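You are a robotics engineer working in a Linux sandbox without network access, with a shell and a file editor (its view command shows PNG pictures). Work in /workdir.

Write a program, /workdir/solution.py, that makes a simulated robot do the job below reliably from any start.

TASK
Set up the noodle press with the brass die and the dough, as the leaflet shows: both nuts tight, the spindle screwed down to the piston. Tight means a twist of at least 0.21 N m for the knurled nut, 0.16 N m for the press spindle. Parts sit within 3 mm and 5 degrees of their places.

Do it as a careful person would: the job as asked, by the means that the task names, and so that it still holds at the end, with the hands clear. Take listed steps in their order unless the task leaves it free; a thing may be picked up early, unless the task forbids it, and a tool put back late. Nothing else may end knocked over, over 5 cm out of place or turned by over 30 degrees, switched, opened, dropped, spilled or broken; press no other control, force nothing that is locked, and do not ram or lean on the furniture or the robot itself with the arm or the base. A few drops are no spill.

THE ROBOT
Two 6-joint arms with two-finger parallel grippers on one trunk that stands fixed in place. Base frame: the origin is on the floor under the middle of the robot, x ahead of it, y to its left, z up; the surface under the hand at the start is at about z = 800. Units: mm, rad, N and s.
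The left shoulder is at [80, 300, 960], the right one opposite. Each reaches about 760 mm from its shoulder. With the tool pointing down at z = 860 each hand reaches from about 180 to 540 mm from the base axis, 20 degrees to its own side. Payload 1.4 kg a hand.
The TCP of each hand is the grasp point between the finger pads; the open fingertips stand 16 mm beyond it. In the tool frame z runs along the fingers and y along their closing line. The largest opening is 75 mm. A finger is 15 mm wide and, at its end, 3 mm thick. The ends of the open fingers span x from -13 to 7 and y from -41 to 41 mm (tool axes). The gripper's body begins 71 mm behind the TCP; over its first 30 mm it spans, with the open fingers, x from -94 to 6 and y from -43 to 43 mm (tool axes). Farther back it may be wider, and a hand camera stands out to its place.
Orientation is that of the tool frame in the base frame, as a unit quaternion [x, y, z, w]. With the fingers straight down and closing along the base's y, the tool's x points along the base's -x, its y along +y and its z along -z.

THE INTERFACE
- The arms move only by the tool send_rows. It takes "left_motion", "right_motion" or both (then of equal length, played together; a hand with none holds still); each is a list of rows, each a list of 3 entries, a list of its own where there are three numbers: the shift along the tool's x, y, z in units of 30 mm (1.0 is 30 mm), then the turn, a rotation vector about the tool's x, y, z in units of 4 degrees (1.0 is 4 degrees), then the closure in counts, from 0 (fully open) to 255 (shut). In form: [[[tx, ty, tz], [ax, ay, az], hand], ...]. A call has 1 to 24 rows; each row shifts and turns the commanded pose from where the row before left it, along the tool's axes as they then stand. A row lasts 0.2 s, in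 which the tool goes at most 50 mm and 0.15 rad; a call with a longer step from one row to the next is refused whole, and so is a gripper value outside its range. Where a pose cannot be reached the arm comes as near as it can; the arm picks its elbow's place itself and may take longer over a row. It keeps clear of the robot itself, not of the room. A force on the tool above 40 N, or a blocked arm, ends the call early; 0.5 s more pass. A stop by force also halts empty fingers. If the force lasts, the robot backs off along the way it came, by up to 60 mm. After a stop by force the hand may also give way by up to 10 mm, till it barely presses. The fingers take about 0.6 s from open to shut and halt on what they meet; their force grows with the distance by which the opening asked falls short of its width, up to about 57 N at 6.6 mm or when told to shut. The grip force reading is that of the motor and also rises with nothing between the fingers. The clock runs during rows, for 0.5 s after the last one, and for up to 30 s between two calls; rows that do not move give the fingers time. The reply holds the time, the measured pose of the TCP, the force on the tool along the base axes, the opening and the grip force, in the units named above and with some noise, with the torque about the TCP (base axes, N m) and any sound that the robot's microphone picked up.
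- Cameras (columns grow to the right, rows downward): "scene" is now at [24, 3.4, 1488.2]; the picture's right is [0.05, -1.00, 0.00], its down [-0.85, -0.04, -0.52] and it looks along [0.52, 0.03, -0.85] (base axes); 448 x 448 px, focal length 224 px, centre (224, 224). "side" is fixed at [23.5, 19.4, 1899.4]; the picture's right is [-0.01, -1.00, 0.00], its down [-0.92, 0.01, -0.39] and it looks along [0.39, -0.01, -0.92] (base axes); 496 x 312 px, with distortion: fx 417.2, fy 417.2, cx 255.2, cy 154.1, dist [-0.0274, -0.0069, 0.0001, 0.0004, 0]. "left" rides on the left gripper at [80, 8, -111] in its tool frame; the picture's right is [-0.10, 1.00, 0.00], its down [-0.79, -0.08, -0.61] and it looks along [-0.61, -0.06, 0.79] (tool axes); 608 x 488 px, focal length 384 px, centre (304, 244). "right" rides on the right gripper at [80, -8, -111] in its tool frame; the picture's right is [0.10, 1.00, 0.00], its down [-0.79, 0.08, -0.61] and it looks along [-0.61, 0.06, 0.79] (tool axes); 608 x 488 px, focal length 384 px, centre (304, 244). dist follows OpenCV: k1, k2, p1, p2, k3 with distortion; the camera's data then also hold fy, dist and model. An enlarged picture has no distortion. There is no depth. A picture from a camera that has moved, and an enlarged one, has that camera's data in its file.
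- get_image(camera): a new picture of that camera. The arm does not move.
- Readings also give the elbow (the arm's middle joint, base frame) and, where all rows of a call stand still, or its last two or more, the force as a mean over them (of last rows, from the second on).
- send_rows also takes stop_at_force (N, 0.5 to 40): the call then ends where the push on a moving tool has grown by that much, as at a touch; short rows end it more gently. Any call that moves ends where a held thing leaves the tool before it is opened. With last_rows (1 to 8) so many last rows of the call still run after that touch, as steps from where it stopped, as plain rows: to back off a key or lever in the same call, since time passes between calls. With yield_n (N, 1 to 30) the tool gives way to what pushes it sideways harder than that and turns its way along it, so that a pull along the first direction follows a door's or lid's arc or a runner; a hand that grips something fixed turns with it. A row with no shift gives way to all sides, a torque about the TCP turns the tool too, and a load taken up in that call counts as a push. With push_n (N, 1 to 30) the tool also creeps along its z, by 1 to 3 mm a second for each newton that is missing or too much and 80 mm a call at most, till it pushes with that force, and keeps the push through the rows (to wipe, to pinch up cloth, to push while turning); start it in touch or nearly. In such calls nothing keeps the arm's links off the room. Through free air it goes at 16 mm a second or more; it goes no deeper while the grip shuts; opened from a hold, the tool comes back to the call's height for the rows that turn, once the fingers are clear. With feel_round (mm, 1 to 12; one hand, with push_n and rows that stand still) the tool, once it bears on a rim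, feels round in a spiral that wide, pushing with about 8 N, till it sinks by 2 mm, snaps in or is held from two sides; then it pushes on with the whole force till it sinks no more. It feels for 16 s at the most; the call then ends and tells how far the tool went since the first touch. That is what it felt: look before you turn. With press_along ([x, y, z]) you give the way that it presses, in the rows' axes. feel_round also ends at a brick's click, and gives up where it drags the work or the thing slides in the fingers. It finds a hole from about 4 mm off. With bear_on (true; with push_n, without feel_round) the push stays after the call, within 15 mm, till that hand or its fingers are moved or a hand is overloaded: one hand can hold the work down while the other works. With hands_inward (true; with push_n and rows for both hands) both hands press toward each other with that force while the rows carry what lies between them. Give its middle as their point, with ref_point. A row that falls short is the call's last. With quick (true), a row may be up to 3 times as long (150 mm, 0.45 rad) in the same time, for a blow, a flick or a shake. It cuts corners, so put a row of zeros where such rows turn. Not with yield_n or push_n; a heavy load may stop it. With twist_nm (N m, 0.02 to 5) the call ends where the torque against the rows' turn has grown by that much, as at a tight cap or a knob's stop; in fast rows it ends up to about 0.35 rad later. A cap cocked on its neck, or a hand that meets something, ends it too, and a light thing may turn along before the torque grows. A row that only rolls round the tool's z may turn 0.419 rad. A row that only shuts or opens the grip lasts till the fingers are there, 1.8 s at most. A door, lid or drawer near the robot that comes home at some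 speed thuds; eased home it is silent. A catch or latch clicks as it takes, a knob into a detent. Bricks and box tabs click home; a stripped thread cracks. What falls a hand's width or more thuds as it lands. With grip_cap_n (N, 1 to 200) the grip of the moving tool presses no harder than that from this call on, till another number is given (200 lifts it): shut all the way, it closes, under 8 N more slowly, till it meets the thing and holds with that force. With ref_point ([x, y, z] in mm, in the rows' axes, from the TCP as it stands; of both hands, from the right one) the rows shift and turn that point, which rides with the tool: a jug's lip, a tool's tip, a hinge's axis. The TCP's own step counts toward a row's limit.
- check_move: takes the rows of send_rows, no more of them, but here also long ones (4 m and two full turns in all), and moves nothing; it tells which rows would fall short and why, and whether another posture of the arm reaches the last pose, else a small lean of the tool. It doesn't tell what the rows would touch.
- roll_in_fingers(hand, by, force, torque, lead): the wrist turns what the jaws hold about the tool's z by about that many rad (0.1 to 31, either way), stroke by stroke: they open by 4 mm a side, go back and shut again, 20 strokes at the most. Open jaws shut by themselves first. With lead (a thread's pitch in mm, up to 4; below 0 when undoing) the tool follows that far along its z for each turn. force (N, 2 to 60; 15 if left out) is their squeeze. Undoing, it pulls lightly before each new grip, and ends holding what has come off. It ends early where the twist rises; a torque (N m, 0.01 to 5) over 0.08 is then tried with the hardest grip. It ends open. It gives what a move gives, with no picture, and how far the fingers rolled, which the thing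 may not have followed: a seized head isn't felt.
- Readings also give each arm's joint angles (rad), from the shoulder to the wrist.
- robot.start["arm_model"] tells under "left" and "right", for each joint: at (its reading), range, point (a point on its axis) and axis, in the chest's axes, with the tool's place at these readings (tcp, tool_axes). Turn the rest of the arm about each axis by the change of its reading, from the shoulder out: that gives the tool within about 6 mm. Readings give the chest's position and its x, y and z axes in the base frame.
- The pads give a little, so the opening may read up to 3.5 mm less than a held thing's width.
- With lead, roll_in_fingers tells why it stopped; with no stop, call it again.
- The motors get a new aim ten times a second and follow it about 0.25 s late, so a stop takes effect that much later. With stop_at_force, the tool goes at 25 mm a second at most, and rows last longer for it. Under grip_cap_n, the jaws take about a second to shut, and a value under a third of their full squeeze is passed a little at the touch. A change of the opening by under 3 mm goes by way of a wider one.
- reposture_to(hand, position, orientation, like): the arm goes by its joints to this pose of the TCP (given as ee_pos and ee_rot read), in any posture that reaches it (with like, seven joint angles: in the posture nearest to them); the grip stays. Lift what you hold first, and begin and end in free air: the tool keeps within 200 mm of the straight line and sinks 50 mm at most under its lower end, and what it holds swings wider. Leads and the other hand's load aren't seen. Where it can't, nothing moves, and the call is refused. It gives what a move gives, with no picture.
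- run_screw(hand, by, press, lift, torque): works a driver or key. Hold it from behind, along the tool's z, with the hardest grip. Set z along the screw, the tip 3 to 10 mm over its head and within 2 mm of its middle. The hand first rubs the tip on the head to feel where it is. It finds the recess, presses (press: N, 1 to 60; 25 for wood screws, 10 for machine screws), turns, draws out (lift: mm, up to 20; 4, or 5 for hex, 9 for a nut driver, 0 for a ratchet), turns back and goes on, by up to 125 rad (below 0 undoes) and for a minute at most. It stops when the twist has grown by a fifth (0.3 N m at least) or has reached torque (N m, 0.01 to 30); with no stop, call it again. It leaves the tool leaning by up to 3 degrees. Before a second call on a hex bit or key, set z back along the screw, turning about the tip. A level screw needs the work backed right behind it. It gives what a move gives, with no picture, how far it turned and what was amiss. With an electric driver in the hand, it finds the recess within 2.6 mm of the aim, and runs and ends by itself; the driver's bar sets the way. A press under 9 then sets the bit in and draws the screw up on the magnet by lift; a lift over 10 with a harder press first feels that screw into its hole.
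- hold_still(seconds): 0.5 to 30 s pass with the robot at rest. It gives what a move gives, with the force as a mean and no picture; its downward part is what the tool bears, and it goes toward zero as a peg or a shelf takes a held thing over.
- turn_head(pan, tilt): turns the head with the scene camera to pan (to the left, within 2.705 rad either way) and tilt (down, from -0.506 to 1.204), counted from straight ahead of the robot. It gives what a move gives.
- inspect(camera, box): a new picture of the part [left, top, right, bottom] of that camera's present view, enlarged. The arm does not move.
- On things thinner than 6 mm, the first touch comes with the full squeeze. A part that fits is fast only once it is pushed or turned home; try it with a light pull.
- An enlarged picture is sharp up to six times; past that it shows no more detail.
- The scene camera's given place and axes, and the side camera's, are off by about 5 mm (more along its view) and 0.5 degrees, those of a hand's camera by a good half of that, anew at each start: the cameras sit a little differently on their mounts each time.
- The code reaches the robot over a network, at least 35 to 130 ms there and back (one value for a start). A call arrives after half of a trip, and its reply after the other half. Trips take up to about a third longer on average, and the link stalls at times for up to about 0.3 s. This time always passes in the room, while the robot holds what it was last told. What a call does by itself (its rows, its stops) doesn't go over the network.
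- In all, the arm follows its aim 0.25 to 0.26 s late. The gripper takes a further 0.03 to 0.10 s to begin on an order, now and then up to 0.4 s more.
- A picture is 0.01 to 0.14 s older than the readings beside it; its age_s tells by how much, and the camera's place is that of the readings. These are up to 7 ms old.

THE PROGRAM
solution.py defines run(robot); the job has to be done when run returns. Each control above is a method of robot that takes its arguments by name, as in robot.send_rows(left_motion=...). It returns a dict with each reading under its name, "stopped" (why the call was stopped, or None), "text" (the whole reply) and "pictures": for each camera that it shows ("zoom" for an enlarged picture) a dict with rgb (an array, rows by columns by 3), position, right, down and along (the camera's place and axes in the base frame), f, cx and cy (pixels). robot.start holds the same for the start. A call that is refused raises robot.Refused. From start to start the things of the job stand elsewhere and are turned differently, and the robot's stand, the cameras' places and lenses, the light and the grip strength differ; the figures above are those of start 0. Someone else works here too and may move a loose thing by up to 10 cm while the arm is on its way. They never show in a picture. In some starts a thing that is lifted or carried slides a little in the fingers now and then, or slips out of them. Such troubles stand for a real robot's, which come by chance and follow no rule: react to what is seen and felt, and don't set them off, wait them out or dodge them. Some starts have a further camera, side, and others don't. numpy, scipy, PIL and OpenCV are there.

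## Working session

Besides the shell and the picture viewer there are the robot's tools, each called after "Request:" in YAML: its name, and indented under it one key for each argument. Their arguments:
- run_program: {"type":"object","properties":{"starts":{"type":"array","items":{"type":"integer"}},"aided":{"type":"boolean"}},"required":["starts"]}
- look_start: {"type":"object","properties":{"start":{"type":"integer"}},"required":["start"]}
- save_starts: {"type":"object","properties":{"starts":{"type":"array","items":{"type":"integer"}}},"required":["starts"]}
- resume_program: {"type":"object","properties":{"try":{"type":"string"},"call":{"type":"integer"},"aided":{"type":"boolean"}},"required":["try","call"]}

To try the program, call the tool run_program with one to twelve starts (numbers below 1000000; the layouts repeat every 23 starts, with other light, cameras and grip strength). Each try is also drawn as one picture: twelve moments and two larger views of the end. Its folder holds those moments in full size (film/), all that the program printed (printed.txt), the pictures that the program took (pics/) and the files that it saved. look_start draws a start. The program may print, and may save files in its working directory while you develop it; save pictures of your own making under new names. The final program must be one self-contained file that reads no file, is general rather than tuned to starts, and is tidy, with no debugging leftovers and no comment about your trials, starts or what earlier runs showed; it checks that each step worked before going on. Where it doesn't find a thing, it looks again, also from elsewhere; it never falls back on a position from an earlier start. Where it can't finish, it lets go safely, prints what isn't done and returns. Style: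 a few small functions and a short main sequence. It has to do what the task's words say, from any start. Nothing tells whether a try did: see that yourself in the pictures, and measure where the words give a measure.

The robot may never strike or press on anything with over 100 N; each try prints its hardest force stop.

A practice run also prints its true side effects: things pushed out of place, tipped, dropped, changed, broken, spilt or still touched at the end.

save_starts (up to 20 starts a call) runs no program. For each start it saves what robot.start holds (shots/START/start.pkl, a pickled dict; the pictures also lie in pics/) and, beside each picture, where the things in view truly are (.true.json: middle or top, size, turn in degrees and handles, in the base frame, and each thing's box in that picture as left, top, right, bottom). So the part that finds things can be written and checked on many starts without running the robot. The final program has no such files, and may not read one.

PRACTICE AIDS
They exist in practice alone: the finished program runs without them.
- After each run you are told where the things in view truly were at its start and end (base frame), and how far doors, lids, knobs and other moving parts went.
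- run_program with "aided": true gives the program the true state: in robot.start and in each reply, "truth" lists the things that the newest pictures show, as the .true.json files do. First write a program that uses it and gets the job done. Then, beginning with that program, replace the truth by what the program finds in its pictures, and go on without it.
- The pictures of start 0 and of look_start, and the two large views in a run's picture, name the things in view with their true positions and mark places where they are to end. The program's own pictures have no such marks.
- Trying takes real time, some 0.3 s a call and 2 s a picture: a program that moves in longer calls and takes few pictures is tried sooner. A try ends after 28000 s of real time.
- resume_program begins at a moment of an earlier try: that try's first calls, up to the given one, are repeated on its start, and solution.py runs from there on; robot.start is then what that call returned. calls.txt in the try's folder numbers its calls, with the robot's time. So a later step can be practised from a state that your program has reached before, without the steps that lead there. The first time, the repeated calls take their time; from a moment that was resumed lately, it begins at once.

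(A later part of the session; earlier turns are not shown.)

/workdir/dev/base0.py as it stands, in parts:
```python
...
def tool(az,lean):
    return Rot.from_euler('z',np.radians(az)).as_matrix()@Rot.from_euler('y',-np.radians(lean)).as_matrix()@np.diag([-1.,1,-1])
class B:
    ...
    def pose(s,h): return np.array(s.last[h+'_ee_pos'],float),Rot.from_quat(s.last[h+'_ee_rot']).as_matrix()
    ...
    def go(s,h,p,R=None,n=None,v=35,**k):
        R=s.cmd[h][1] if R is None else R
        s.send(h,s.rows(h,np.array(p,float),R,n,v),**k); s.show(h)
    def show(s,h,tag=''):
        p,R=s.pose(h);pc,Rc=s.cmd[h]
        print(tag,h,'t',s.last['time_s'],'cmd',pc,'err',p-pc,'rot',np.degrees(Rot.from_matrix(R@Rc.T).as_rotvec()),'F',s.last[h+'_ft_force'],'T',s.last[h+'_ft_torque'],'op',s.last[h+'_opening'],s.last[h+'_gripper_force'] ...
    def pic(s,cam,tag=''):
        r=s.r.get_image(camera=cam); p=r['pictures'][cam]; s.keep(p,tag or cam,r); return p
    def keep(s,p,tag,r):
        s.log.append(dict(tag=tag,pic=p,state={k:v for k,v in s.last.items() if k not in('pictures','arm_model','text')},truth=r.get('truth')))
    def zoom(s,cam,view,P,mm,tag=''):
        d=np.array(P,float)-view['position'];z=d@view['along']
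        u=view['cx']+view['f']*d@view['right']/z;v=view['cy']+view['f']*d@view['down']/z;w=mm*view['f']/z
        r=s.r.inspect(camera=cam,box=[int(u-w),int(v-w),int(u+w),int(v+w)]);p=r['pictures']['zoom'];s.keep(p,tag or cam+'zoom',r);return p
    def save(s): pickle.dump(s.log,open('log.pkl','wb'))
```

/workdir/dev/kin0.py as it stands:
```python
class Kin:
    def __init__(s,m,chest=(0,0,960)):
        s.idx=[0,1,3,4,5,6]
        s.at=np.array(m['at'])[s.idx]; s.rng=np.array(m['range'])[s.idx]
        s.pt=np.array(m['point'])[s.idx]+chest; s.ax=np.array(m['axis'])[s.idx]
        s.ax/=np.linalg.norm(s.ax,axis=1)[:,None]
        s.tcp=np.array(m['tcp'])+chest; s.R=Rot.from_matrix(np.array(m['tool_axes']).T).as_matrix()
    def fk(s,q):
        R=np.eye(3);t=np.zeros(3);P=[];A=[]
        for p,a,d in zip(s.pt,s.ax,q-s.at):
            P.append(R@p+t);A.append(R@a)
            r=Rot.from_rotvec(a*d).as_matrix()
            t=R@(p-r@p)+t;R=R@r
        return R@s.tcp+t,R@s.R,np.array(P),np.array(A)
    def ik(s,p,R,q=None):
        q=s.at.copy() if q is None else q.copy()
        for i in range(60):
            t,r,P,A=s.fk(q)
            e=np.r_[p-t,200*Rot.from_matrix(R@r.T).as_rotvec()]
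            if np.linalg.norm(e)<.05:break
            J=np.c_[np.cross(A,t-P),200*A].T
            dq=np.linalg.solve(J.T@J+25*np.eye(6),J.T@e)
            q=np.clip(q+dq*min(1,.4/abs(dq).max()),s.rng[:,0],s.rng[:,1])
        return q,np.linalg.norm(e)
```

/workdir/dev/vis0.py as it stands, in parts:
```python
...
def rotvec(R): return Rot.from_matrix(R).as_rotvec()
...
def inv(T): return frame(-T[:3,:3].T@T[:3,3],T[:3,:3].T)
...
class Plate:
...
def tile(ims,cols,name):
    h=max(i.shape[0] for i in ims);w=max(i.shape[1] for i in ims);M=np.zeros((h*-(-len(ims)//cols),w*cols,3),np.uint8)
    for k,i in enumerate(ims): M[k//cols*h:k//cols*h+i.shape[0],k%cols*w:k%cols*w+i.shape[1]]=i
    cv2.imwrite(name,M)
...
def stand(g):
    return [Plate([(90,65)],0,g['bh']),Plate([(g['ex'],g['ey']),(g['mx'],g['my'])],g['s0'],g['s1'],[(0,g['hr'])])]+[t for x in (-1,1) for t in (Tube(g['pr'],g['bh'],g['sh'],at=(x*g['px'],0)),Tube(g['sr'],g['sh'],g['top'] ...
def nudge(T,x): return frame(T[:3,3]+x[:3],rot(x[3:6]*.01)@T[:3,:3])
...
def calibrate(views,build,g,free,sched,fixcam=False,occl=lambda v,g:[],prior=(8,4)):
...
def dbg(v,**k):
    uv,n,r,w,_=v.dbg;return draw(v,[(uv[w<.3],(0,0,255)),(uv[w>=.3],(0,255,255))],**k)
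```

View /workdir/v/a.png

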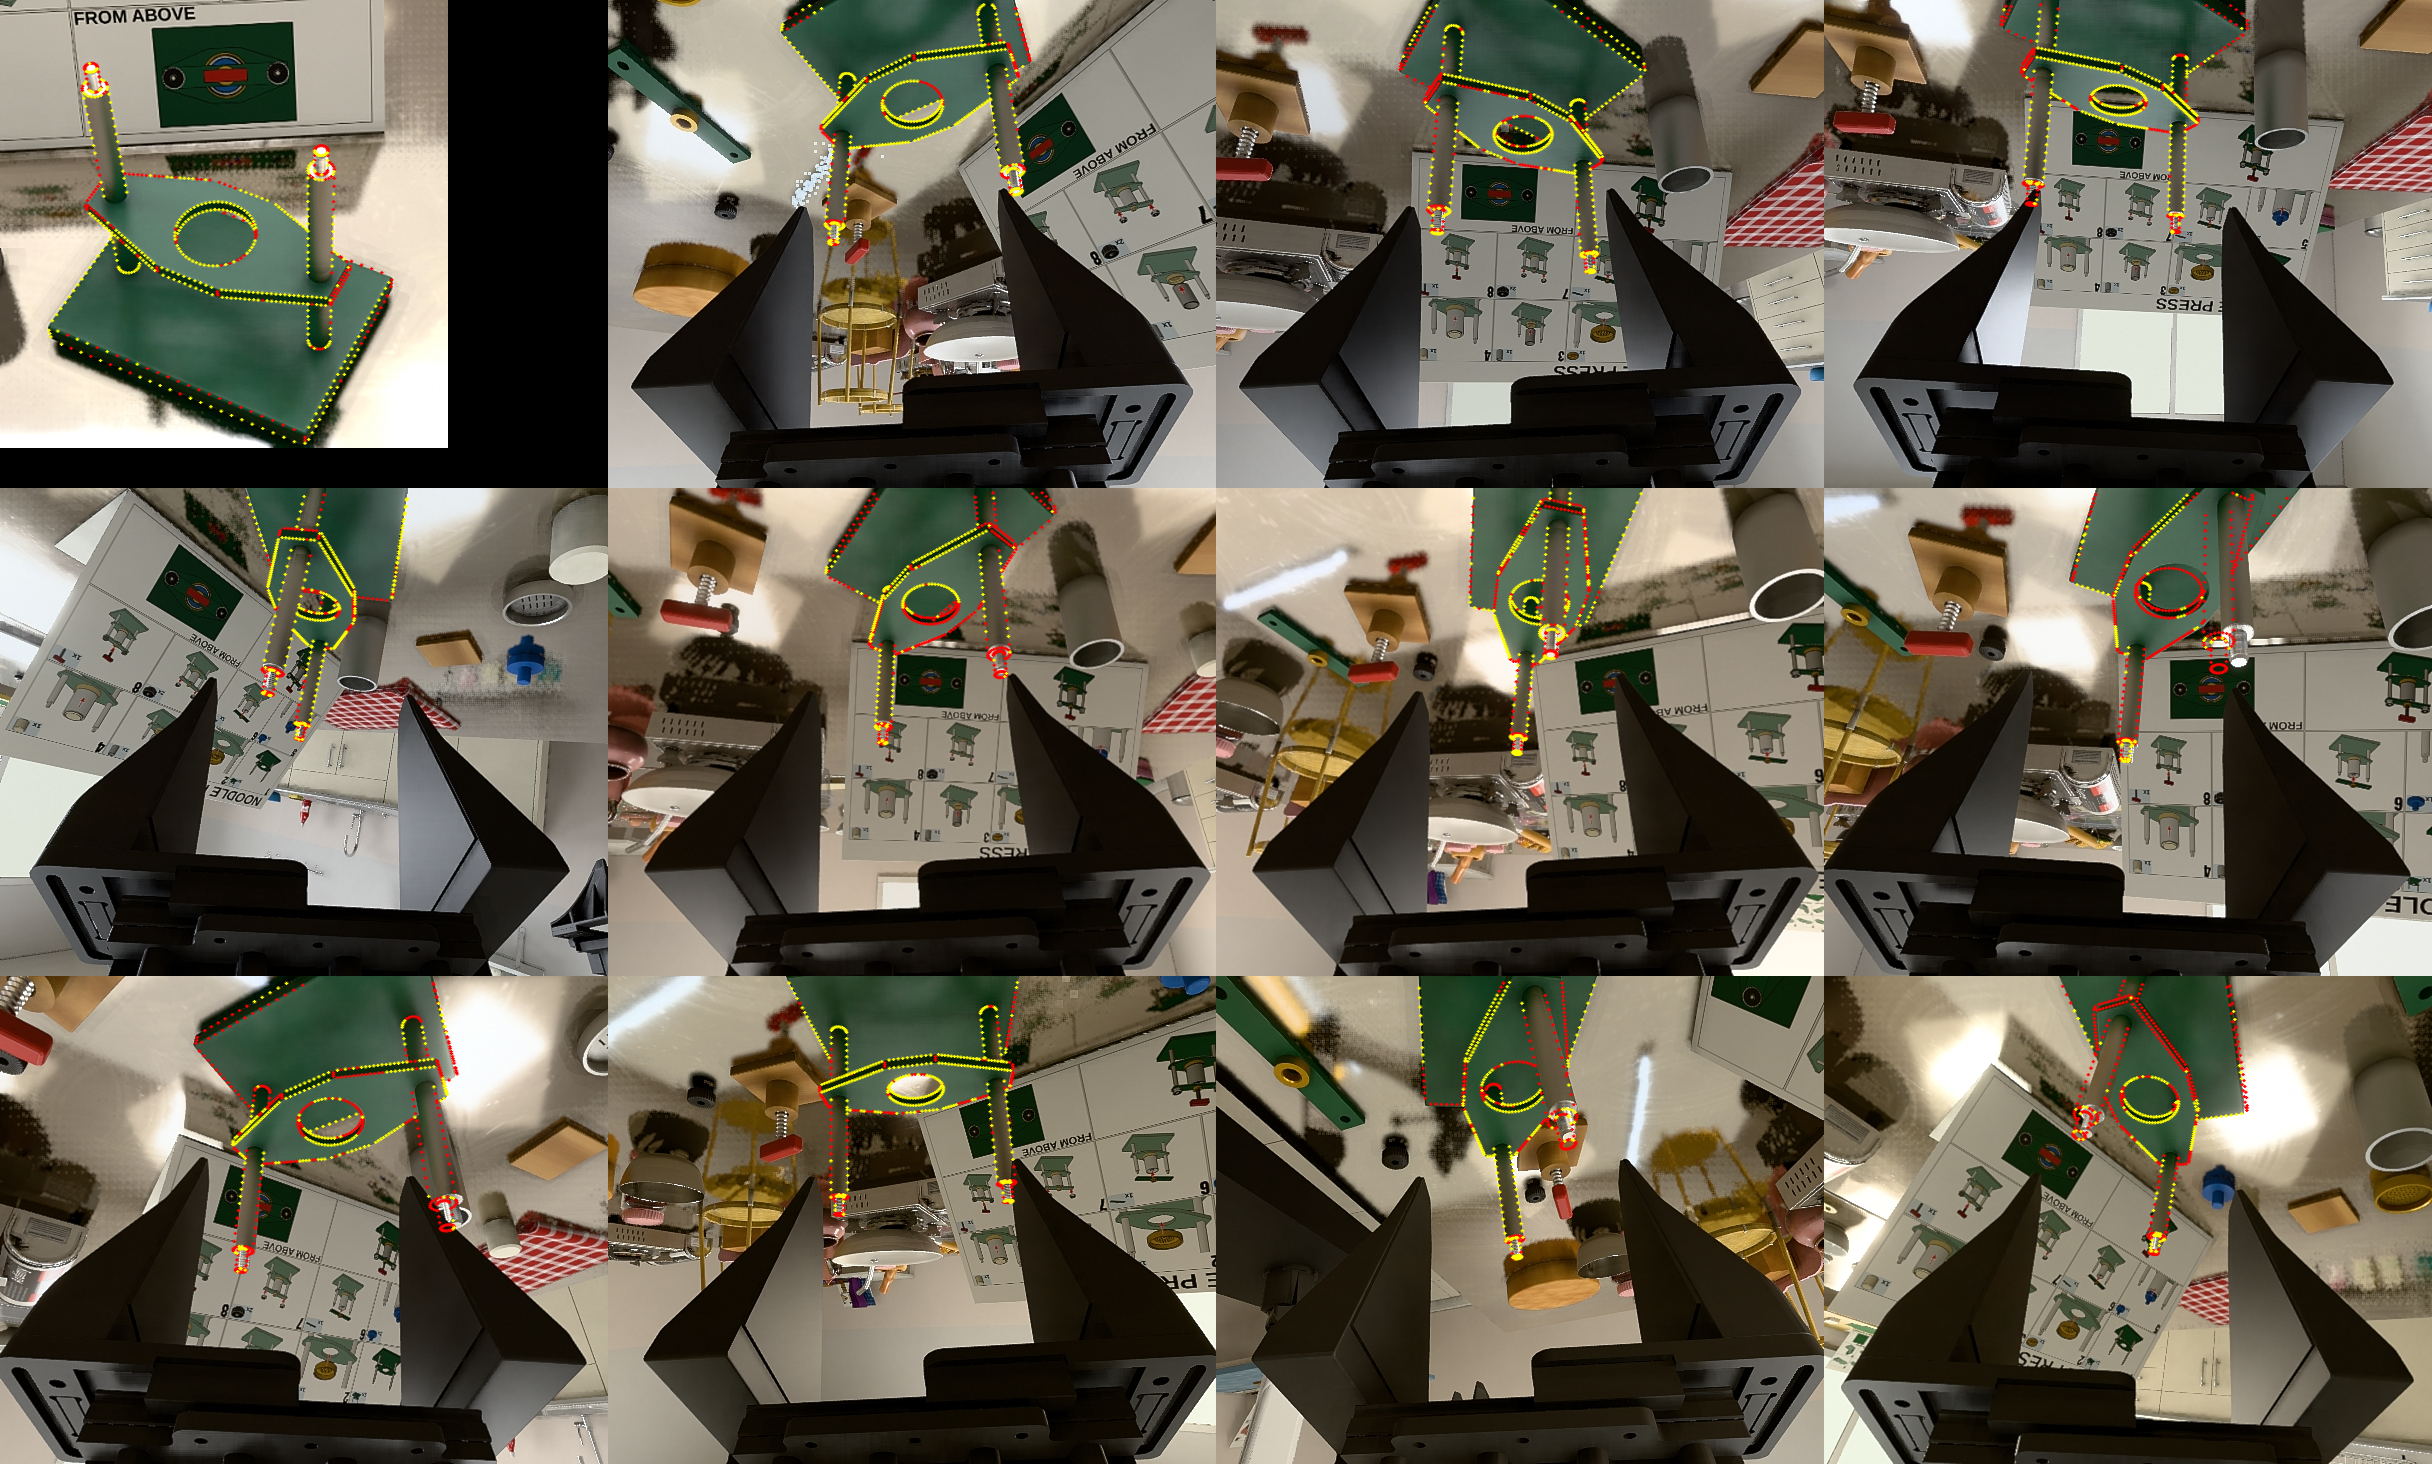

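```bash
cd /workdir/dev; cat > t3.py <<'E'
from vis0 import *
import vis0
from scipy.optimize import least_squares
exec(open('kin0.py').read())
views,g=pickle.load(open('/tmp/views.pkl','rb'))
def stand2(g):
    s=stand(g);s[0]=Plate([(g['bx'],g['by'])],0,g['bh']);return s
g.update(bx=89.5,by=64.5,px=68,s1=84,s0=76,hr=24,sr=3.9,sh=174)
def setup(s,h):
    K=Kin(pickle.load(open(f'../shots/{s}/start.pkl','rb'))['arm_model'][h]);V=[v for v,S in views if v.start==s and v.hand==h]
    for v in V:
        v.q=np.array(v.e['state'][h+'_joint angles'])[K.idx];t,R,P,A=K.fk(v.q)
        v.Jq=np.c_[np.cross(A,v.T0[:3,3]-P)*.01,A].T   # per 0.01 rad
        R0=v.T0[:3,:3];v.Jm=np.block([[R0,0*R0],[0*R0,R0]])
        com=[(P[2]+P[1])/2,(P[3]+P[2])/2,P[3],P[4],(P[5]+t)/2];m=[1.,1.,.3,.4,.7]
        v.tau=np.array([sum(mm*9.8e-3*np.cross(c-P[j],[0,0,-1])@A[j] for k,(c,mm) in enumerate(zip(com,m)) if k+1>=j) for j in range(6)])
        v.y=np.r_[v.T[:3,3]-v.T0[:3,3],100*rotvec(v.T[:3,:3]@R0.T)]
        v.fk_err=t-v.e['state'][h+'_ee_pos']
    return V
def design(v): return np.c_[v.Jq,v.Jm,np.r_[np.eye(3),np.zeros((3,3))],v.Jq*v.tau]
sig=np.r_[[3.]*6,[3]*3,[.5]*3,[.7]*3,[.3]*6]
for rnd in range(3):
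  for s in (12,0,2):
    for h in ('left','right'):
        V=setup(s,h);W=[np.linalg.cholesky(np.linalg.inv(v.cov*.3+np.diag([.3]*3+[.02]*3)+v.Jq@v.Jq.T*.01)).T for v in V]
        f=lambda x:np.concatenate([w@(design(v)@x-v.y)*min(1,v.dbg[3].mean()/.5)**3 for v,w in zip(V,W)]+[x/sig])
        x=least_squares(f,0*sig,loss='soft_l1').x
        if rnd==2:
            print(s,h,'joints deg',x[:6]*.573,'mount',x[6:12],'base',x[12:15],'flex',x[15:],'fkerr',np.abs([v.fk_err for v in V]).max(0))
            r=np.array([v.y-design(v)@x for v in V]);print('   resid rms',np.sqrt((r**2).mean(0))*[1,1,1,.573,.573,.573])
        else:
            for v in V: v.T=nudge(v.T0,design(v)@x)
  if rnd<2:
    free=[k for k in g if k not in('top','px')]
    g=calibrate(views,stand2,g,free,[(8,0),(5,0),(3,0),(3,1),(2,1)],prior=(30,20))
pickle.dump((views,g),open('/tmp/views2.pkl','wb'))
E
time python3 t3.py
```

```text
{'bh': 15.83, 'pr': 6.93, 'sh': 174.16, 'sr': 3.78, 's0': 77.29, 's1': 84.68, 'hr': 24.01, 'ex': 80.92, 'ey': 13.61, 'mx': 20.14, 'my': 35.9, 'bx': 89.31, 'by': 64.21} w [0.49 0.37 0.52 0.49 0.49 0.48 0.46 0.54 0.52 0.51 0.28 0.14 0.25 0.22 0.49 0.3  0.43 0.53 0.28 0.15 0.27 0.5  0.35 0.43 0.31 0.34 0.25 0.35 0.54
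 0.39 0.43 0.46 0.24 0.4  0.21 0.18 0.11 0.22 0.39 0.37 0.21 0.18 0.44 0.36 0.52 0.49 0.43 0.47 0.49 0.5  0.44 0.45 0.47 0.13 0.44 0.22 0.48 0.42
 0.43 0.42 0.5  0.46 0.47]
{'bh': 16.34, 'pr': 6.92, 'sh': 174.29, 'sr': 3.65, 's0': 77.88, 's1': 85.13, 'hr': 23.99, 'ex': 80.31, 'ey': 13.66, 'mx': 20.08, 'my': 35.77, 'bx': 89.2, 'by': 64.01} w [0.56 0.25 0.52 0.57 0.61 0.57 0.56 0.57 0.61 0.61 0.3  0.13 0.14 0.18 0.51 0.16 0.46 0.54 0.25 0.11 0.25 0.54 0.42 0.5  0.44 0.52 0.35 0.4  0.56
 0.46 0.45 0.51 0.22 0.51 0.19 0.13 0.17 0.16 0.44 0.46 0.16 0.14 0.52 0.4  0.53 0.55 0.52 0.54 0.57 0.59 0.49 0.57 0.57 0.15 0.49 0.25 0.57 0.45
 0.51 0.51 0.53 0.53 0.46]
12 left joints deg [-0.14 -0.72  0.15 -0.39 -0.86 -1.42] mount [ 3.18 -2.9  -1.49  0.42 -0.2  -0.19] base [-0.22  0.11 -0.07] flex [-0.    0.01  0.11  0.12  0.1   0.01] fkerr [0.3  0.7  0.65]
   resid rms [1.17 0.61 1.   0.1  0.3  0.21]
12 right joints deg [ 1.63 -2.51  1.95 -1.45  2.91 -1.1 ] mount [-1.5  -2.93 -1.21  0.09 -0.15 -0.11] base [-0.04 -0.06 -0.09] flex [-0.    0.06  0.07 -0.04  0.01  0.  ] fkerr [0.46 0.32 0.51]
   resid rms [0.86 2.53 1.46 0.23 0.34 0.51]
0 left joints deg [ 0.15 -1.42  0.78 -1.66 -0.52  0.88] mount [-1.02 -1.13 -3.45  0.46  0.28  0.19] base [-3.32  0.01 -0.28] flex [-0.    0.11 -0.01  0.01 -0.02  0.01] fkerr [0.33 0.52 0.59]
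   resid rms [0.61 0.87 0.61 0.16 0.15 0.15]
0 right joints deg [ 0.23  2.92 -2.75  4.44  3.12 -1.08] mount [-4.58  5.15 -0.47 -0.43 -0.09 -0.02] base [0.21 0.06 0.17] flex [-0.    0.13 -0.1   0.01 -0.02 -0.  ] fkerr [0.58 0.35 0.69]
   resid rms [1.97 2.64 2.15 0.5  0.46 0.4 ]
2 left joints deg [ 0.55  0.05  0.08 -0.55  1.76  2.11] mount [-1.65  0.73 -1.38  0.    0.24  0.15] base [-0.97 -0.23 -0.09] flex [-0.   -0.04  0.1   0.07 -0.02  0.01] fkerr [0.39 0.49 0.52]
   resid rms [0.37 0.69 0.59 0.14 0.09 0.19]
2 right joints deg [ 0.66  1.55 -0.38  1.33  2.9  -4.82] mount [-0.75 -1.47  1.56 -0.14 -0.47 -0.45] base [-0.22  0.1  -0.12] flex [-0.   -0.21  0.03  0.04 -0.05 -0.  ] fkerr [0.46 0.59 0.38]
   resid rms [1.42 1.27 0.67 0.14 0.37 0.19]
real	1m19.180s
user	1m14.184s
sys	0m4.507s
```

```bash
cd /workdir; cat > dev/e3.py <<'E'
def run(robot):
    b=B(robot); b.show=lambda *a:None; h='left';K=Kin(robot.start['arm_model'][h]); out=[]
    def rec(tag):
        p,R=b.pose(h); out.append((tag,K.ik(*b.cmd[h])[0],K.ik(p,R,np.array(b.last[h+'_joint angles'])[K.idx])[0],b.last[h+'_ft_force'],b.last[h+'_ft_torque'],p,b.cmd[h][0],b.last['time_s']))
    def goq(q,tag,n=None):
        p,R=K.fk(q)[:2]; b.go(h,p,R,n=n); rec(tag)
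    b.go(h,[400,300,1060],tool(0,25)); rec('a')
    b.go(h,[470,120,1070],tool(-30,40)); rec('a')
    q0=K.ik(*b.cmd[h])[0]
    sc=np.array([1,1,1,2,2,2.])
    for a in list(np.arange(0,.04,.004))+list(np.arange(.04,-.04,-.004))+list(np.arange(-.04,0.001,.002)): goq(q0+a*sc,'tri')
    b.last=robot.hold_still(seconds=3);rec('hold')
    b.last=robot.hold_still(seconds=10);rec('hold')
    for a in (.1,-.1,.1,-.1): goq(q0+a*sc,'big',n=2 if a>0 and 0 else 8); b.last=robot.hold_still(seconds=1);rec('hold')
    b.go(h,[300,480,1000],tool(40,20))
    q0=K.ik(*b.cmd[h])[0]
    for a in (.05,-.05,.05,-.05): goq(q0+a*sc,'big2',n=8)
    f=open('o.txt','w')
    print(robot.check_move(left_motion=[[[0,0,0],[0,0,0],0]]),file=f)
    print(robot.check_move(left_motion=[[[0,0,20],[0,0,0],0]]),file=f)
    b.go(h,[300,480,850],tool(40,20));rec('low')
    b.go(h,[300,480,785],stop_at_force=6);rec('stop');print(b.last['text'],file=f)
    b.cmd[h]=b.pose(h)
    b.go(h,b.cmd[h][0],n=3);rec('still')
    p=b.cmd[h][0]
    for dz in (-5,-10,-20,-30,-40,-20,0,20,40): b.go(h,p+[0,0,dz]);rec('press')
    b.go(h,p+[0,0,10]);rec('x')
    R=b.cmd[h][1]
    b.go(h,b.cmd[h][0],n=10,push_n=5,press_along=(R.T@[0,0,-1]).tolist());rec('push');print(b.last['text'],file=f)
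    b.go(h,b.cmd[h][0],n=3);rec('still')
    b.go(h,b.cmd[h][0]+[0,0,40]);rec('up')
    b.go(h,b.cmd[h][0]+[0,0,60]);rec('up')
    p=np.array([300,480,920.]);R=tool(40,20)
    b.last=robot.reposture_to(hand=h,position=p.tolist(),orientation=Rot.from_matrix(R).as_quat().tolist());b.cmd[h]=(p,R);rec('repost');print(b.last['text'],file=f)
    f.close()
    pickle.dump(out,open('o.pkl','wb'))
E
cat dev/base0.py dev/kin0.py dev/e3.py > solution.py
```

```text
(no output)
```

Request:
run_program:
  starts: [2]

```text
start 2: the program ran to its end; ended at 114 s after 88 calls; force stops 0; side effects: none; picture: runs/006_start2/film.png
truly, at the start (base frame, mm): press stand middle [447.0, -24.0, 895.0], turned -110.0 degrees; round noodle die middle [316.0, 290.0, 810.0], turned -86.0 degrees; press barrel middle [300.0, 125.0, 842.0], turned 11.0 degrees; rice dough roll middle [511.0, 278.0, 824.0], turned 124.0 degrees; press piston middle [509.0, 196.0, 817.0], turned 141.0 degrees; press yoke middle [265.0, -19.0, 809.0], turned -85.0 degrees; knurled nut middle [291.0, -157.0, 808.0], turned -92.0 degrees; knurled nut middle [436.0, -303.0, 808.0], turned -118.0 degrees; press spindle middle [470.0, -205.0, 854.0], turned -87.0 degrees; dough board middle [410.0, 310.0, 804.0], turned -86.0 degrees; spindle block middle [469.0, -205.0, 822.0], turned -102.0 degrees; flat noodle die middle [300.0, 205.0, 810.0], turned -90.0 degrees; steel bowl middle [540.0, -545.0, 830.0], turned 90.0 degrees; leaflet middle [696.0, 112.0, 933.0], turned -85.0 degrees; tea towel middle [650.0, 568.0, 803.0]; round chopping block middle [420.0, -710.0, 825.0], turned 90.0 degrees
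truly, at the end (base frame, mm): press stand middle [447.0, -24.0, 895.0], turned -110.0 degrees; round noodle die middle [316.0, 290.0, 810.0], turned -86.0 degrees; press barrel middle [300.0, 125.0, 842.0], turned 11.0 degrees; rice dough roll middle [511.0, 278.0, 824.0], turned 124.0 degrees; press piston middle [509.0, 196.0, 817.0], turned 141.0 degrees; press yoke middle [265.0, -19.0, 809.0], turned -85.0 degrees; knurled nut middle [291.0, -157.0, 808.0], turned -92.0 degrees; knurled nut middle [436.0, -303.0, 808.0], turned -118.0 degrees; press spindle middle [470.0, -205.0, 854.0], turned -87.0 degrees; spindle block middle [469.0, -205.0, 822.0], turned -102.0 degrees; dough board middle [410.0, 310.0, 804.0], turned -86.0 degrees; steel bowl middle [540.0, -545.0, 830.0], turned 90.0 degrees; flat noodle die middle [300.0, 205.0, 810.0], turned -90.0 degrees; tea towel middle [650.0, 568.0, 803.0]; round chopping block middle [420.0, -710.0, 825.0], turned 90.0 degrees
STOP stopped in row 2 (left hand): the force on the tool changed by as much as was asked; the commanded pose now lies on the row's line, as far along as the tool got
```

```bash
cd /workdir; R=$(ls -d runs/* | tail -1); grep -v -E "^(right|chest|head|left_(elbow|joint|open|grip))" $R/o.txt | cut -c1-400; python3 -c "
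import pickle,numpy as np
np.set_printoptions(precision=1,suppress=True,linewidth=170)
o=pickle.load(open('$R/o.pkl','rb'));prev=o[0][2]
for k,(tag,qc,q,F,T,p,pc,t) in enumerate(o):
    print(tag,'lag',(qc-q)*1e3,'dq',(q-prev)*1e3,*(() if tag=='tri' else (F,p-pc,p[2].round(1))));prev=q
"
```

```text
{'stopped': None, 'text': 'every row is in reach', 'every row is in reach': '', 'pictures': {}}
{'stopped': None, 'text': 'left hand would fall short: row 1 (row 1: the arm is stretched; short by 76.0 mm and 0.0 rad; no clear posture reaches the last pose from here)', 'left hand would fall short': 'row 1 (row 1: the arm is stretched; short by 76.0 mm and 0.0 rad; no clear posture reaches the last pose from here)', 'pictures': {}}
time_s: 97.2
left_ee_pos: [301.1, 483.8, 817.1]
left_ee_rot: [-0.332, 0.927, 0.058, 0.166]
left_ft_force: [-0.2, -1.0, 3.8]
left_ft_torque: [0.14, 0.13, 0.08]
left joints allow a turn about the tool's z of: [2.269, -2.094]
stopped in row 2 (left hand): the force on the tool changed by as much as was asked; the commanded pose now lies on the row's line, as far along as the tool got
time_s: 109.8
left_ee_pos: [300.8, 481.9, 816.5]
left_ee_rot: [-0.332, 0.927, 0.06, 0.166]
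left_ft_force: [-2.4, 1.2, 11.3]
left_mean force: [-1.16, 0.26, 4.91]
left_ft_torque: [-0.25, -0.02, -0.13]
left joints allow a turn about the tool's z of: [2.269, -2.094]
time_s: 114.2
left_ee_pos: [299.0, 479.5, 908.7]
left_ee_rot: [-0.333, 0.928, 0.057, 0.156]
left_ft_force: [0.6, 0.8, -1.2]
left_ft_torque: [0.01, -0.03, -0.02]
a lag [ -7.2 -17.4 -20.9  33.2 -14.8  14.5] dq [0. 0. 0. 0. 0. 0.] [0.0, 0.6, -1.1] [ 6.   0.6 -9.9] 1050.1
a lag [  1.9  22.2 -25.7 -28.2 -18.  -20. ] dq [ 383.2  143.3 -151.8 -222.4  -81.1  -66.5] [-2.3, 1.2, -1.8] [-10.2   7.4  -3.3] 1066.7
tri lag [  1.2  21.7 -21.  -26.9 -18.7 -18.5] dq [ 0.7  0.5 -4.7 -1.2  0.7 -1.4]
tri lag [  4.9  23.5 -15.1 -20.5 -10.6 -10.8] dq [ 0.3  2.2 -1.9  1.6 -0.2  0.2]
tri lag [  6.9  25.2 -11.4 -11.9  -2.9  -2.6] dq [ 2.   2.4  0.2 -0.6  0.3 -0.2]
tri lag [ 6.4 19.8 -9.3 -2.9  2.5  3.7] dq [ 4.4  9.4  2.  -1.   2.6  1.7]
tri lag [ 5.5 22.9 -4.1  4.6  8.7 11.5] dq [ 5.   0.9 -1.3  0.5  1.8  0.3]
tri lag [ 5.8 20.1  1.2 10.5 17.5 15.3] dq [ 3.6  6.8 -1.3  2.1 -0.8  4.2]
tri lag [ 5.  23.2  2.5 20.2 21.  20. ] dq [ 4.8  0.9  2.7 -1.7  4.4  3.3]
tri lag [ 6.3 17.6  7.8 17.9 16.9 17.1] dq [ 2.7  9.6 -1.3 10.3 12.1 10.9]
tri lag [ 3.6 19.6 13.3 17.9 16.5 14.1] dq [ 6.8  2.  -1.4  8.   8.4 11. ]
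tri lag [ 3.5 23.  12.5 24.1 15.  12. ] dq [ 4.   0.5  4.8  1.8  9.5 10.1]
tri lag [ 7.6 20.4 16.4 26.2 23.1 19.3] dq [-0.1  6.7  0.1  6.  -0.1  0.7]
tri lag [ 2.8 13.8 13.9 12.2 11.8 11. ] dq [ 0.8  2.6 -1.6  6.   3.3  0.2]
tri lag [ 2.  10.3  8.8  5.4  7.   3.3] dq [-3.2 -0.4  1.2 -1.2 -3.1 -0.2]
tri lag [-0.6  5.8  5.6 -3.6 -0.4 -4. ] dq [-1.4  0.5 -0.9  1.  -0.6 -0.7]
tri lag [ -3.    2.2   1.1 -10.6  -5.5 -10.8] dq [-1.6 -0.4  0.5 -1.  -2.9 -1.2]
tri lag [ -7.3  -0.8  -4.7 -16.4 -15.4 -16.5] dq [ 0.3 -1.   1.8 -2.2  1.9 -2.2]
tri lag [-10.7  -5.4  -6.3 -22.3 -22.5 -19.7] dq [-0.6  0.6 -2.4 -2.2 -0.9 -4.8]
tri lag [-10.   -8.3 -12.4 -20.7 -22.8 -16.3] dq [ -4.8  -1.1   2.1  -9.5  -7.6 -11.4]
tri lag [ -4.3 -12.8 -14.  -24.5 -15.7 -16.6] dq [ -9.6   0.5  -2.4  -4.2 -15.1  -7.8]
tri lag [ -7.8 -16.9 -18.3 -19.  -16.9 -17. ] dq [ -0.5   0.1   0.3 -13.6  -6.8  -7.6]
tri lag [ -7.6 -19.6 -21.4 -19.9 -19.5 -21.8] dq [-4.2 -1.3 -0.9 -7.  -5.3 -3.2]
tri lag [ -8.  -23.6 -23.9 -25.2 -18.9 -17.9] dq [ -3.7  -0.   -1.6  -2.7  -8.7 -11.9]
tri lag [ -5.  -27.2 -19.8 -25.1 -17.  -15.2] dq [ -7.   -0.4  -8.1  -8.1  -9.8 -10.7]
tri lag [ -8.3 -30.4 -21.1 -28.2 -20.2 -12.7] dq [ -0.6  -0.9  -2.7  -4.9  -4.8 -10.4]
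tri lag [ -4.9 -30.1 -22.4 -19.2 -14.9 -12.3] dq [ -7.5  -4.3  -2.7 -17.1 -13.4  -8.4]
tri lag [ -8.  -32.5 -22.2 -24.  -21.  -19.5] dq [-0.9 -1.6 -4.1 -3.2 -1.8 -0.8]
tri lag [ -5.9 -26.8 -24.4 -20.2 -19.2 -17.5] dq [ -6.1  -9.7  -1.8 -11.7  -9.8 -10. ]
tri lag [ -5.8 -30.1 -20.6 -26.4 -18.6 -15.3] dq [ -4.2  -0.7  -7.9  -1.8  -8.6 -10.2]
tri lag [ -8.1 -29.2 -19.7 -26.8 -19.6 -14.3] dq [-1.7 -4.9 -4.9 -7.7 -7.  -9. ]
tri lag [ -7.9 -28.9 -22.2 -28.  -22.  -20.1] dq [-4.2 -4.3 -1.5 -6.8 -5.7 -2.2]
tri lag [ -7.7 -31.5 -19.3 -29.7 -19.4 -13.9] dq [ -4.2  -1.5  -6.9  -6.3 -10.6 -14.2]
tri lag [ -4.5 -22.4 -17.7 -12.9 -13.5  -8.6] dq [ -1.2  -7.1   0.3 -12.8  -1.9  -1.2]
tri lag [ -3.4 -20.6 -14.8  -9.7 -12.   -4.5] dq [ 0.9  0.2 -0.9  0.8  2.5 -0.2]
tri lag [ -2.3 -18.8 -12.2  -6.1  -8.6  -1.1] dq [ 0.8  0.2 -0.6  0.3  0.6  0.6]
tri lag [  0.9 -16.5 -10.7  -1.7  -1.9   2.9] dq [-1.1 -0.3  0.5 -0.4 -2.6 -0. ]
tri lag [  2.3 -14.5  -8.3   2.    1.7   6.5] dq [ 0.6  0.  -0.4  0.3  0.4  0.4]
tri lag [  1.2 -13.   -5.6   5.8   1.6   9.1] dq [ 3.1  0.5 -0.7  0.2  4.   1.4]
tri lag [  3.6 -11.1  -3.6  10.1   7.7  12.6] dq [-0.4  0.2  0.  -0.4 -2.1  0.5]
tri lag [ 3.5 -8.3 -3.5 15.4 10.2 15.1] dq [ 2.1 -0.8  1.9 -1.3  1.5  1.5]
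tri lag [ 5.1 -6.2 -1.3 19.1 14.  18.9] dq [ 0.3 -0.1 -0.2  0.3  0.2  0.2]
tri lag [ 6.4 -3.4 -0.9 24.  15.7 18.3] dq [ 0.7 -0.7  1.6 -0.9  2.3  4.6]
tri lag [ 9.6 -2.   2.3 24.1 22.2 20.7] dq [-1.3  0.6 -1.2  3.9 -2.5  1.6]
tri lag [ 6.4 -0.2 -1.4 27.9 17.6 13.3] dq [ 5.3  0.2  5.7  0.2  8.6 11.4]
tri lag [ 6.7  0.6  2.6 24.2 18.8 16.2] dq [ 1.7  1.2 -2.   7.8  2.9  1.2]
tri lag [ 8.7  3.   4.2 24.1 23.9 22. ] dq [ 0.1 -0.4  0.4  4.  -1.2 -1.8]
tri lag [ 8.3  4.6  6.1 27.3 21.7 17.4] dq [2.3 0.4 0.1 0.9 6.3 8.6]
tri lag [10.2  7.2  4.6 29.3 24.8 18.7] dq [ 0.2 -0.7  3.5  2.   0.9  2.7]
tri lag [ 8.5  8.6  8.2 18.7 21.5 21.1] dq [ 3.7  0.6 -1.6 14.6  7.3  1.6]
tri lag [ 7.8 10.7  9.4 21.9 19.  16.2] dq [ 2.7 -0.1  0.7  0.8  6.5  9. ]
tri lag [ 8.8 12.9  8.  22.5 19.2 20.5] dq [ 1.  -0.1  3.4  3.4  3.8 -0.3]
tri lag [ 9.9 14.1 10.4 24.3 21.  19.4] dq [ 0.9  0.8 -0.4  2.2  2.2  5.1]
hold lag [ 6.7 13.5  9.2 24.  17.9 19.6] dq [ 3.2  0.6  1.3  0.3  3.  -0.2] [0.2, 0.2, 1.0] [ 4.8 -1.  12.3] 1082.3
hold lag [ 5.3 13.8  4.7 24.3 18.2 20.3] dq [ 1.5 -0.3  4.5 -0.3 -0.3 -0.7] [0.3, 0.3, 1.2] [ 4.  -1.4 10.8] 1080.8
big lag [ 6.1 26.5  3.1 28.6 21.5 22.6] dq [ 99.1  87.3 101.6 195.7 196.7 197.7] [0.1, -0.2, 0.7] [ 5.8 -3.3 11.5] 994.6
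hold lag [ 6.  25.5  3.1 26.5 17.1 17.1] dq [ 0.1  1.  -0.1  2.1  4.4  5.5] [-0.2, 0.4, 1.9] [ 5.6 -2.7 11.1] 994.2
big lag [ -6.3 -28.3 -15.2 -35.4 -32.  -23.2] dq [-187.7 -146.3 -181.6 -338.1 -350.9 -359.7] [-0.8, -0.7, -0.7] [  0.6   1.2 -26.4] 1162.1
hold lag [ -7.2 -25.7 -15.5 -28.2 -17.1 -17.2] dq [  0.9  -2.5   0.3  -7.2 -15.   -6.1] [-1.0, -0.5, -1.8] [  0.1  -1.4 -23.8] 1164.7
big lag [11.1 13.8 18.5 24.7 24.8 33.3] dq [181.7 160.4 165.9 347.1 358.1 349.6] [0.5, 0.5, 0.3] [ 9.1 -2.9 11.1] 994.2
hold lag [11.1 12.7 18.9 19.7 19.6 19.2] dq [-0.   1.1 -0.4  5.   5.2 14.1] [0.9, 0.9, 0.8] [ 8.3 -2.2 10.6] 993.7
big lag [ -4.1 -23.4 -19.4 -32.  -33.9 -24.9] dq [-184.8 -163.9 -161.7 -348.3 -346.5 -355.9] [-1.0, 0.3, -1.7] [  0.4   2.6 -25.3] 1163.2
hold lag [ -4.4 -23.1 -18.9 -24.6 -19.2 -20.1] dq [  0.3  -0.3  -0.4  -7.4 -14.8  -4.8] [-1.1, -1.4, -1.4] [  0.5   0.1 -23.4] 1165.1
big2 lag [ 8.3 13.8 22.2 16.2 20.7 21.4] dq [-895.5 -180.8  601.7  405.5  364.1  413.5] [0.2, 0.1, -0.1] [7.6 4.8 8.9] 981.1
big2 lag [ -3.9 -22.8 -18.5 -31.  -26.5 -17.8] dq [ -87.8  -63.5  -59.1 -152.9 -152.7 -160.9] [0.3, -0.9, -0.8] [ -8.6  -4.  -15.7] 1021.6
big2 lag [10.7 14.4 18.9 21.3 22.1 28.2] dq [ 85.4  63.   62.5 147.7 151.3 154. ] [0.6, -0.1, 0.8] [7.5 5.6 8.2] 980.4
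big2 lag [ -9.9 -22.4 -20.2 -27.8 -27.6 -19. ] dq [ -79.4  -63.4  -60.8 -150.9 -150.3 -152.8] [0.6, 0.1, -1.2] [ -7.2  -5.2 -15.9] 1021.4
low lag [ 10.2   9.5  17.7 -48.6  19.   23.1] dq [  29.8  157.4  491.8 -498.1   53.4   57.9] [0.5, 0.2, 0.8] [-3.9 -1.8  5.3] 855.3
stop lag [  10.4   91.6   54.5 -141.4    9.6   19. ] dq [  -0.2   99.5   73.6 -199.3    9.4    4. ] [-0.2, -1.0, 3.8] [ 1.1  3.8 32.1] 817.1
still lag [-2.5  1.  -0.9  0.7 -3.2 -4.6] dq [ 2.5 -1.1  1.  -0.7  3.2  4.6] [-0.4, -0.6, 1.8] [ 0.2 -0.4  0.1] 817.2
press lag [ -3.1  14.4   7.3 -21.2  -2.9  -2.6] dq [ 0.6  0.8  0.  -0.6 -0.2 -1.9] [0.1, 0.2, 3.4] [ 0.3 -0.5  4.9] 817.0
press lag [ -3.1  28.4  14.8 -42.7  -2.9  -2.6] dq [-0.   0.6  0.3 -0.9 -0.  -0. ] [-0.1, -1.3, 4.2] [ 0.3 -0.5  9.7] 816.8
press lag [ -4.2  57.6  28.4 -85.3  -3.   -1.8] dq [ 1.1  1.5  0.8 -2.4  0.  -0.8] [-3.0, -3.1, 15.7] [ 0.5 -0.7 19.2] 816.3
press lag [  -4.3   89.4   37.6 -123.8   -4.3   -1.5] dq [ 0.   0.4  3.6 -6.5  1.3 -0.2] [-6.7, -3.9, 25.3] [ 0.4 -0.5 28.5] 815.6
press lag [  -5.7  110.6   49.5 -167.3   -5.8   -2.2] dq [ 1.5 12.5 -0.7 -1.4  1.5  0.6] [-9.6, -5.3, 34.4] [-0.4 -1.4 35.2] 812.3
press lag [ -6.4  58.3  24.8 -79.4  -6.9  -3.2] dq [  0.6 -13.6   0.7   2.    1.1   1. ] [-5.7, -3.6, 22.7] [ 0.6 -0.7 18.8] 815.9
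press lag [-7.2  3.6 -4.8  4.9 -7.2 -4. ] dq [ 0.9 -4.7 -0.9  5.6  0.3  0.8] [-0.9, 0.8, 3.9] [ 0.5 -1.1  0.1] 817.2
press lag [ -6.8 -16.1 -32.2  28.2  -6.1  -4.5] dq [ -0.4 -32.5  -9.6  65.8  -1.1   0.5] [-0.4, 0.4, -0.5] [ -5.5  -5.7 -11.2] 825.9
press lag [ -9.1  -9.6 -29.2  29.7  -7.5  -5.3] dq [  2.3 -51.5 -45.8  86.3   1.4   0.7] [-0.6, -0.3, -2.1] [-2.7 -4.2 -9. ] 848.1
x lag [ -6.4  21.2   4.6 -41.9  -4.9  -5. ] dq [ -2.7  39.4  28.2 -60.7  -2.6  -0.3] [-1.1, 0.7, 1.0] [-3.6 -4.4  5.4] 832.5
push lag [ -6.9 -23.4 -25.6  50.   -6.1  -5.8] dq [  0.5  44.6  30.2 -91.9   1.2   0.8] [-2.4, 1.2, 11.3] [ -0.3  -1.9 -10.6] 816.5
still lag [ -6.9 -23.4 -25.6  50.   -6.1  -5.8] dq [0. 0. 0. 0. 0. 0.] [-3.6, 0.1, 11.7] [ -0.3  -1.9 -10.6] 816.5
up lag [ -7.7 -55.2 -82.  127.3  -5.4  -6.1] dq [  0.7 -58.3 -29.1  98.4  -0.7   0.2] [-0.3, 0.2, -1.6] [ -3.6  -4.8 -31.3] 835.8
up lag [ -9.4 -29.8 -94.4 140.4  -6.6  -7.5] dq [   1.7 -107.7 -157.   238.7    1.2    1.4] [0.7, 1.0, -1.2] [  3.6   0.1 -29.3] 897.8
repost lag [  0.5 -21.3 -23.   29.1   2.1   9.1] dq [  0.5 -10.  -41.8  87.9   0.9   2.5] [0.6, 0.8, -1.2] [ -1.   -0.5 -11.3] 908.7
```

```bash
cd /workdir; cat > dev/e4.py <<'E'
CAM=np.array([80.,0,-111]); RAY=np.array([-.61,0,.79])-.3*np.array([-.79,0,-.61]); RAY/=np.linalg.norm(RAY)
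def run(robot):
    b=B(robot); b.show=lambda *a:None; K={h:Kin(robot.start['arm_model'][h]) for h in b.grip}
    sg={'left':1,'right':-1}
    for h in K: b.go(h,[400,300*sg[h],1050],tool(0,25))
    def shoot(h,name,P):
        v=b.pic(h,'full '+name)
        c=[t for t in b.log[-1]['truth'] if t['name']==name and 'box' in t and np.linalg.norm(np.array(t['centre'][:2])-P[:2])<9]
        if not c: return
        l,t,r,bt=c[0]['box'];u,w=(l+r)/2,(t+bt)/2;s=max((r-l)*.62,(bt-t)*.62*1.246,51)
        try:
            r=robot.inspect(camera=h,box=[int(u-s),int(w-s/1.246),int(u+s),int(w+s/1.246)]);b.keep(r['pictures']['zoom'],name,r)
        except robot.Refused as e: print(e)
    for h,name,P,views in (('left','round noodle die',[303,348,810],((10,0,230),(10,50,290))),('left','rice dough roll',[548,399,824],((10,10,230),(20,50,260))),('left','press barrel',[490,199,842],((0,5,260),(-30,45,280))),
        ('left','press piston',[277,82,817],((-50,5,230),(-60,50,300))),('right','knurled nut',[271,-23,808],((50,5,230),(60,52,300))),('right','press yoke',[499,-337,809],((-10,5,240),(-45,50,300))),
        ('right','press spindle',[470,-188,854],((10,10,280),(20,55,260))),('right','press stand',[493,-16,980],((40,60,220),))):
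        for az,lean,d in views:
            R=tool(az,lean);p=np.array(P,float)-R@RAY*d-R@CAM
            print(name,p,K[h].ik(p,R)[1])
            c=b.cmd[h][0];b.go(h,[c[0],c[1],max(c[2],970)]);b.go(h,[p[0],p[1],max(p[2],970)],R);b.go(h,p,R);b.last=robot.hold_still(seconds=.5)
            if name=='press stand':
                v=b.pic(h,'full stud');b.zoom(h,v,P,45,'stud')
            else: shoot(h,name,np.array(P))
        if name=='press piston': c=b.cmd[h][0];b.go(h,[c[0],c[1],970]);b.go(h,[350,330,1050],tool(0,25))
    b.go('right',[330,-250,1080],tool(0,30));b.go('right',[330,-130,1130],tool(85,70))
    for az,lean in ((0,40),(-70,50),(-40,30)):
        b.go('left',[370,130,1090],tool(az,lean));b.last=robot.hold_still(seconds=.5)
        v=b.pic('right','grip');b.pic('left','own');s=b.pic('scene');b.zoom('scene',s,[320,150,1130],150,'gripscene')
    b.grip['left']=255;b.go('left',[370,130,1090],n=5);b.pic('left','own');b.pic('right','grip')
    b.save()
E
cat dev/base0.py dev/kin0.py dev/e4.py > solution.py
```

```text
(no output)
```

Request:
run_program:
  starts: [0]
  aided: true

```text
start 0: the program crashed; ended at 85 s after 80 calls; force stops 0; side effects: none; picture: runs/007_start0/film.png
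truly, at the start (base frame, mm): press stand middle [435.0, 19.0, 895.0], turned 149.0 degrees; round noodle die middle [303.0, 348.0, 810.0], turned 173.0 degrees; press barrel middle [490.0, 199.0, 842.0], turned 77.0 degrees; press piston middle [277.0, 82.0, 817.0], turned 92.0 degrees; press yoke middle [499.0, -337.0, 809.0], turned 4.0 degrees; knurled nut middle [575.0, -213.0, 808.0], turned 35.0 degrees; knurled nut middle [271.0, -23.0, 808.0], turned -75.0 degrees; press spindle middle [470.0, -188.0, 854.0], turned -99.0 degrees; dough board middle [410.0, 310.0, 804.0], turned -86.0 degrees; spindle block middle [470.0, -188.0, 822.0], turned -114.0 degrees; flat noodle die middle [300.0, 205.0, 810.0], turned -90.0 degrees; steel bowl middle [540.0, -545.0, 830.0], turned 90.0 degrees; leaflet middle [699.0, 147.0, 933.0], turned -90.0 degrees; tea towel middle [650.0, 568.0, 803.0]; round chopping block middle [420.0, -710.0, 825.0], turned 90.0 degrees
truly, at the end (base frame, mm): press stand middle [435.0, 19.0, 895.0], turned 149.0 degrees; round noodle die middle [303.0, 348.0, 810.0], turned 173.0 degrees; press barrel middle [490.0, 199.0, 842.0], turned 77.0 degrees; rice dough roll middle [548.0, 399.0, 824.0], turned -88.0 degrees; press piston middle [277.0, 82.0, 817.0], turned 92.0 degrees; press yoke middle [499.0, -337.0, 809.0], turned 4.0 degrees; knurled nut middle [575.0, -213.0, 808.0], turned 35.0 degrees; knurled nut middle [271.0, -23.0, 808.0], turned -75.0 degrees; press spindle middle [470.0, -188.0, 854.0], turned -99.0 degrees; flat noodle die middle [300.0, 205.0, 810.0], turned -90.0 degrees; spindle block middle [470.0, -188.0, 822.0], turned -114.0 degrees; dough board middle [410.0, 310.0, 804.0], turned -86.0 degrees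; leaflet middle [699.0, 147.0, 933.0], turned -90.0 degrees
round noodle die [300.71 347.6  913.76] 0.002867903532866179
round noodle die [167.39 324.09 894.47] 32.1308423184979
rice dough roll [528.   395.47 925.78] 0.0018535976613574519
rice dough roll [445.25 361.6  898.69] 0.00010263829323872194
press barrel [465.5  199.   972.13] 0.0036220450218454273
press barrel [385.48 259.34 934.08] 0.0003356740569825079
press piston [269.7   90.7  920.16] 0.008983453139433667
press piston [203.42 209.44 904.73] 0.0003391677207695323
knurled nut [263.7  -31.7  911.16] 0.00029669625042715167
knurled nut [ 195.93 -153.02  890.54] 0.007892899860495814
press yoke [ 483.5  -334.27  921.15] 0.021141078966092977
press yoke [ 394.94 -232.94  896.73] 0.0013497769183887893
press spindle [ 424.66 -196.    998.65] 0.039269820787944755
press spindle [ 361.52 -227.48  918.88] 9.967674954626265e-05
press stand [ 430.84  -68.16 1028.29] 0.009304988244172207
Traceback (most recent call last):
  File "solution.py", line 85, in run
    v=b.pic(h,'full stud');b.zoom(h,v,P,45,'stud')
                           ~~~~~~^^^^^^^^^^^^^^^^^
  File "solution.py", line 38, in zoom
    r=s.r.inspect(camera=cam,box=[int(u-w),int(v-w),int(u+w),int(v+w)]);p=r['pictures']['zoom'];s.keep(p,tag or cam+'zoom',r);return p
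Refused: -77 is not a number from 0 to 488
```

```bash
cd /workdir/dev; R=$(ls -d ../runs/* | tail -1); python3 -c "
from vis0 import *
L=pickle.load(open('$R/log.pkl','rb'))
ims=[cv2.resize(e['pic']['rgb'][::-1,::-1,::-1],None,fx=.75,fy=.75,interpolation=cv2.INTER_AREA) for e in L if e['tag'].split()[0] in('round','rice','press','knurled','stud')]
tile(ims,4,'../v/a.png')
"
```

```text
Traceback (most recent call last):
  File "<string>", line 3, in <module>
    L=pickle.load(open('../runs/007_start0/log.pkl','rb'))
                  ~~~~^^^^^^^^^^^^^^^^^^^^^^^^^^^^^^^^^^^
FileNotFoundError: [Errno 2] No such file or directory: '../runs/007_start0/log.pkl'
```

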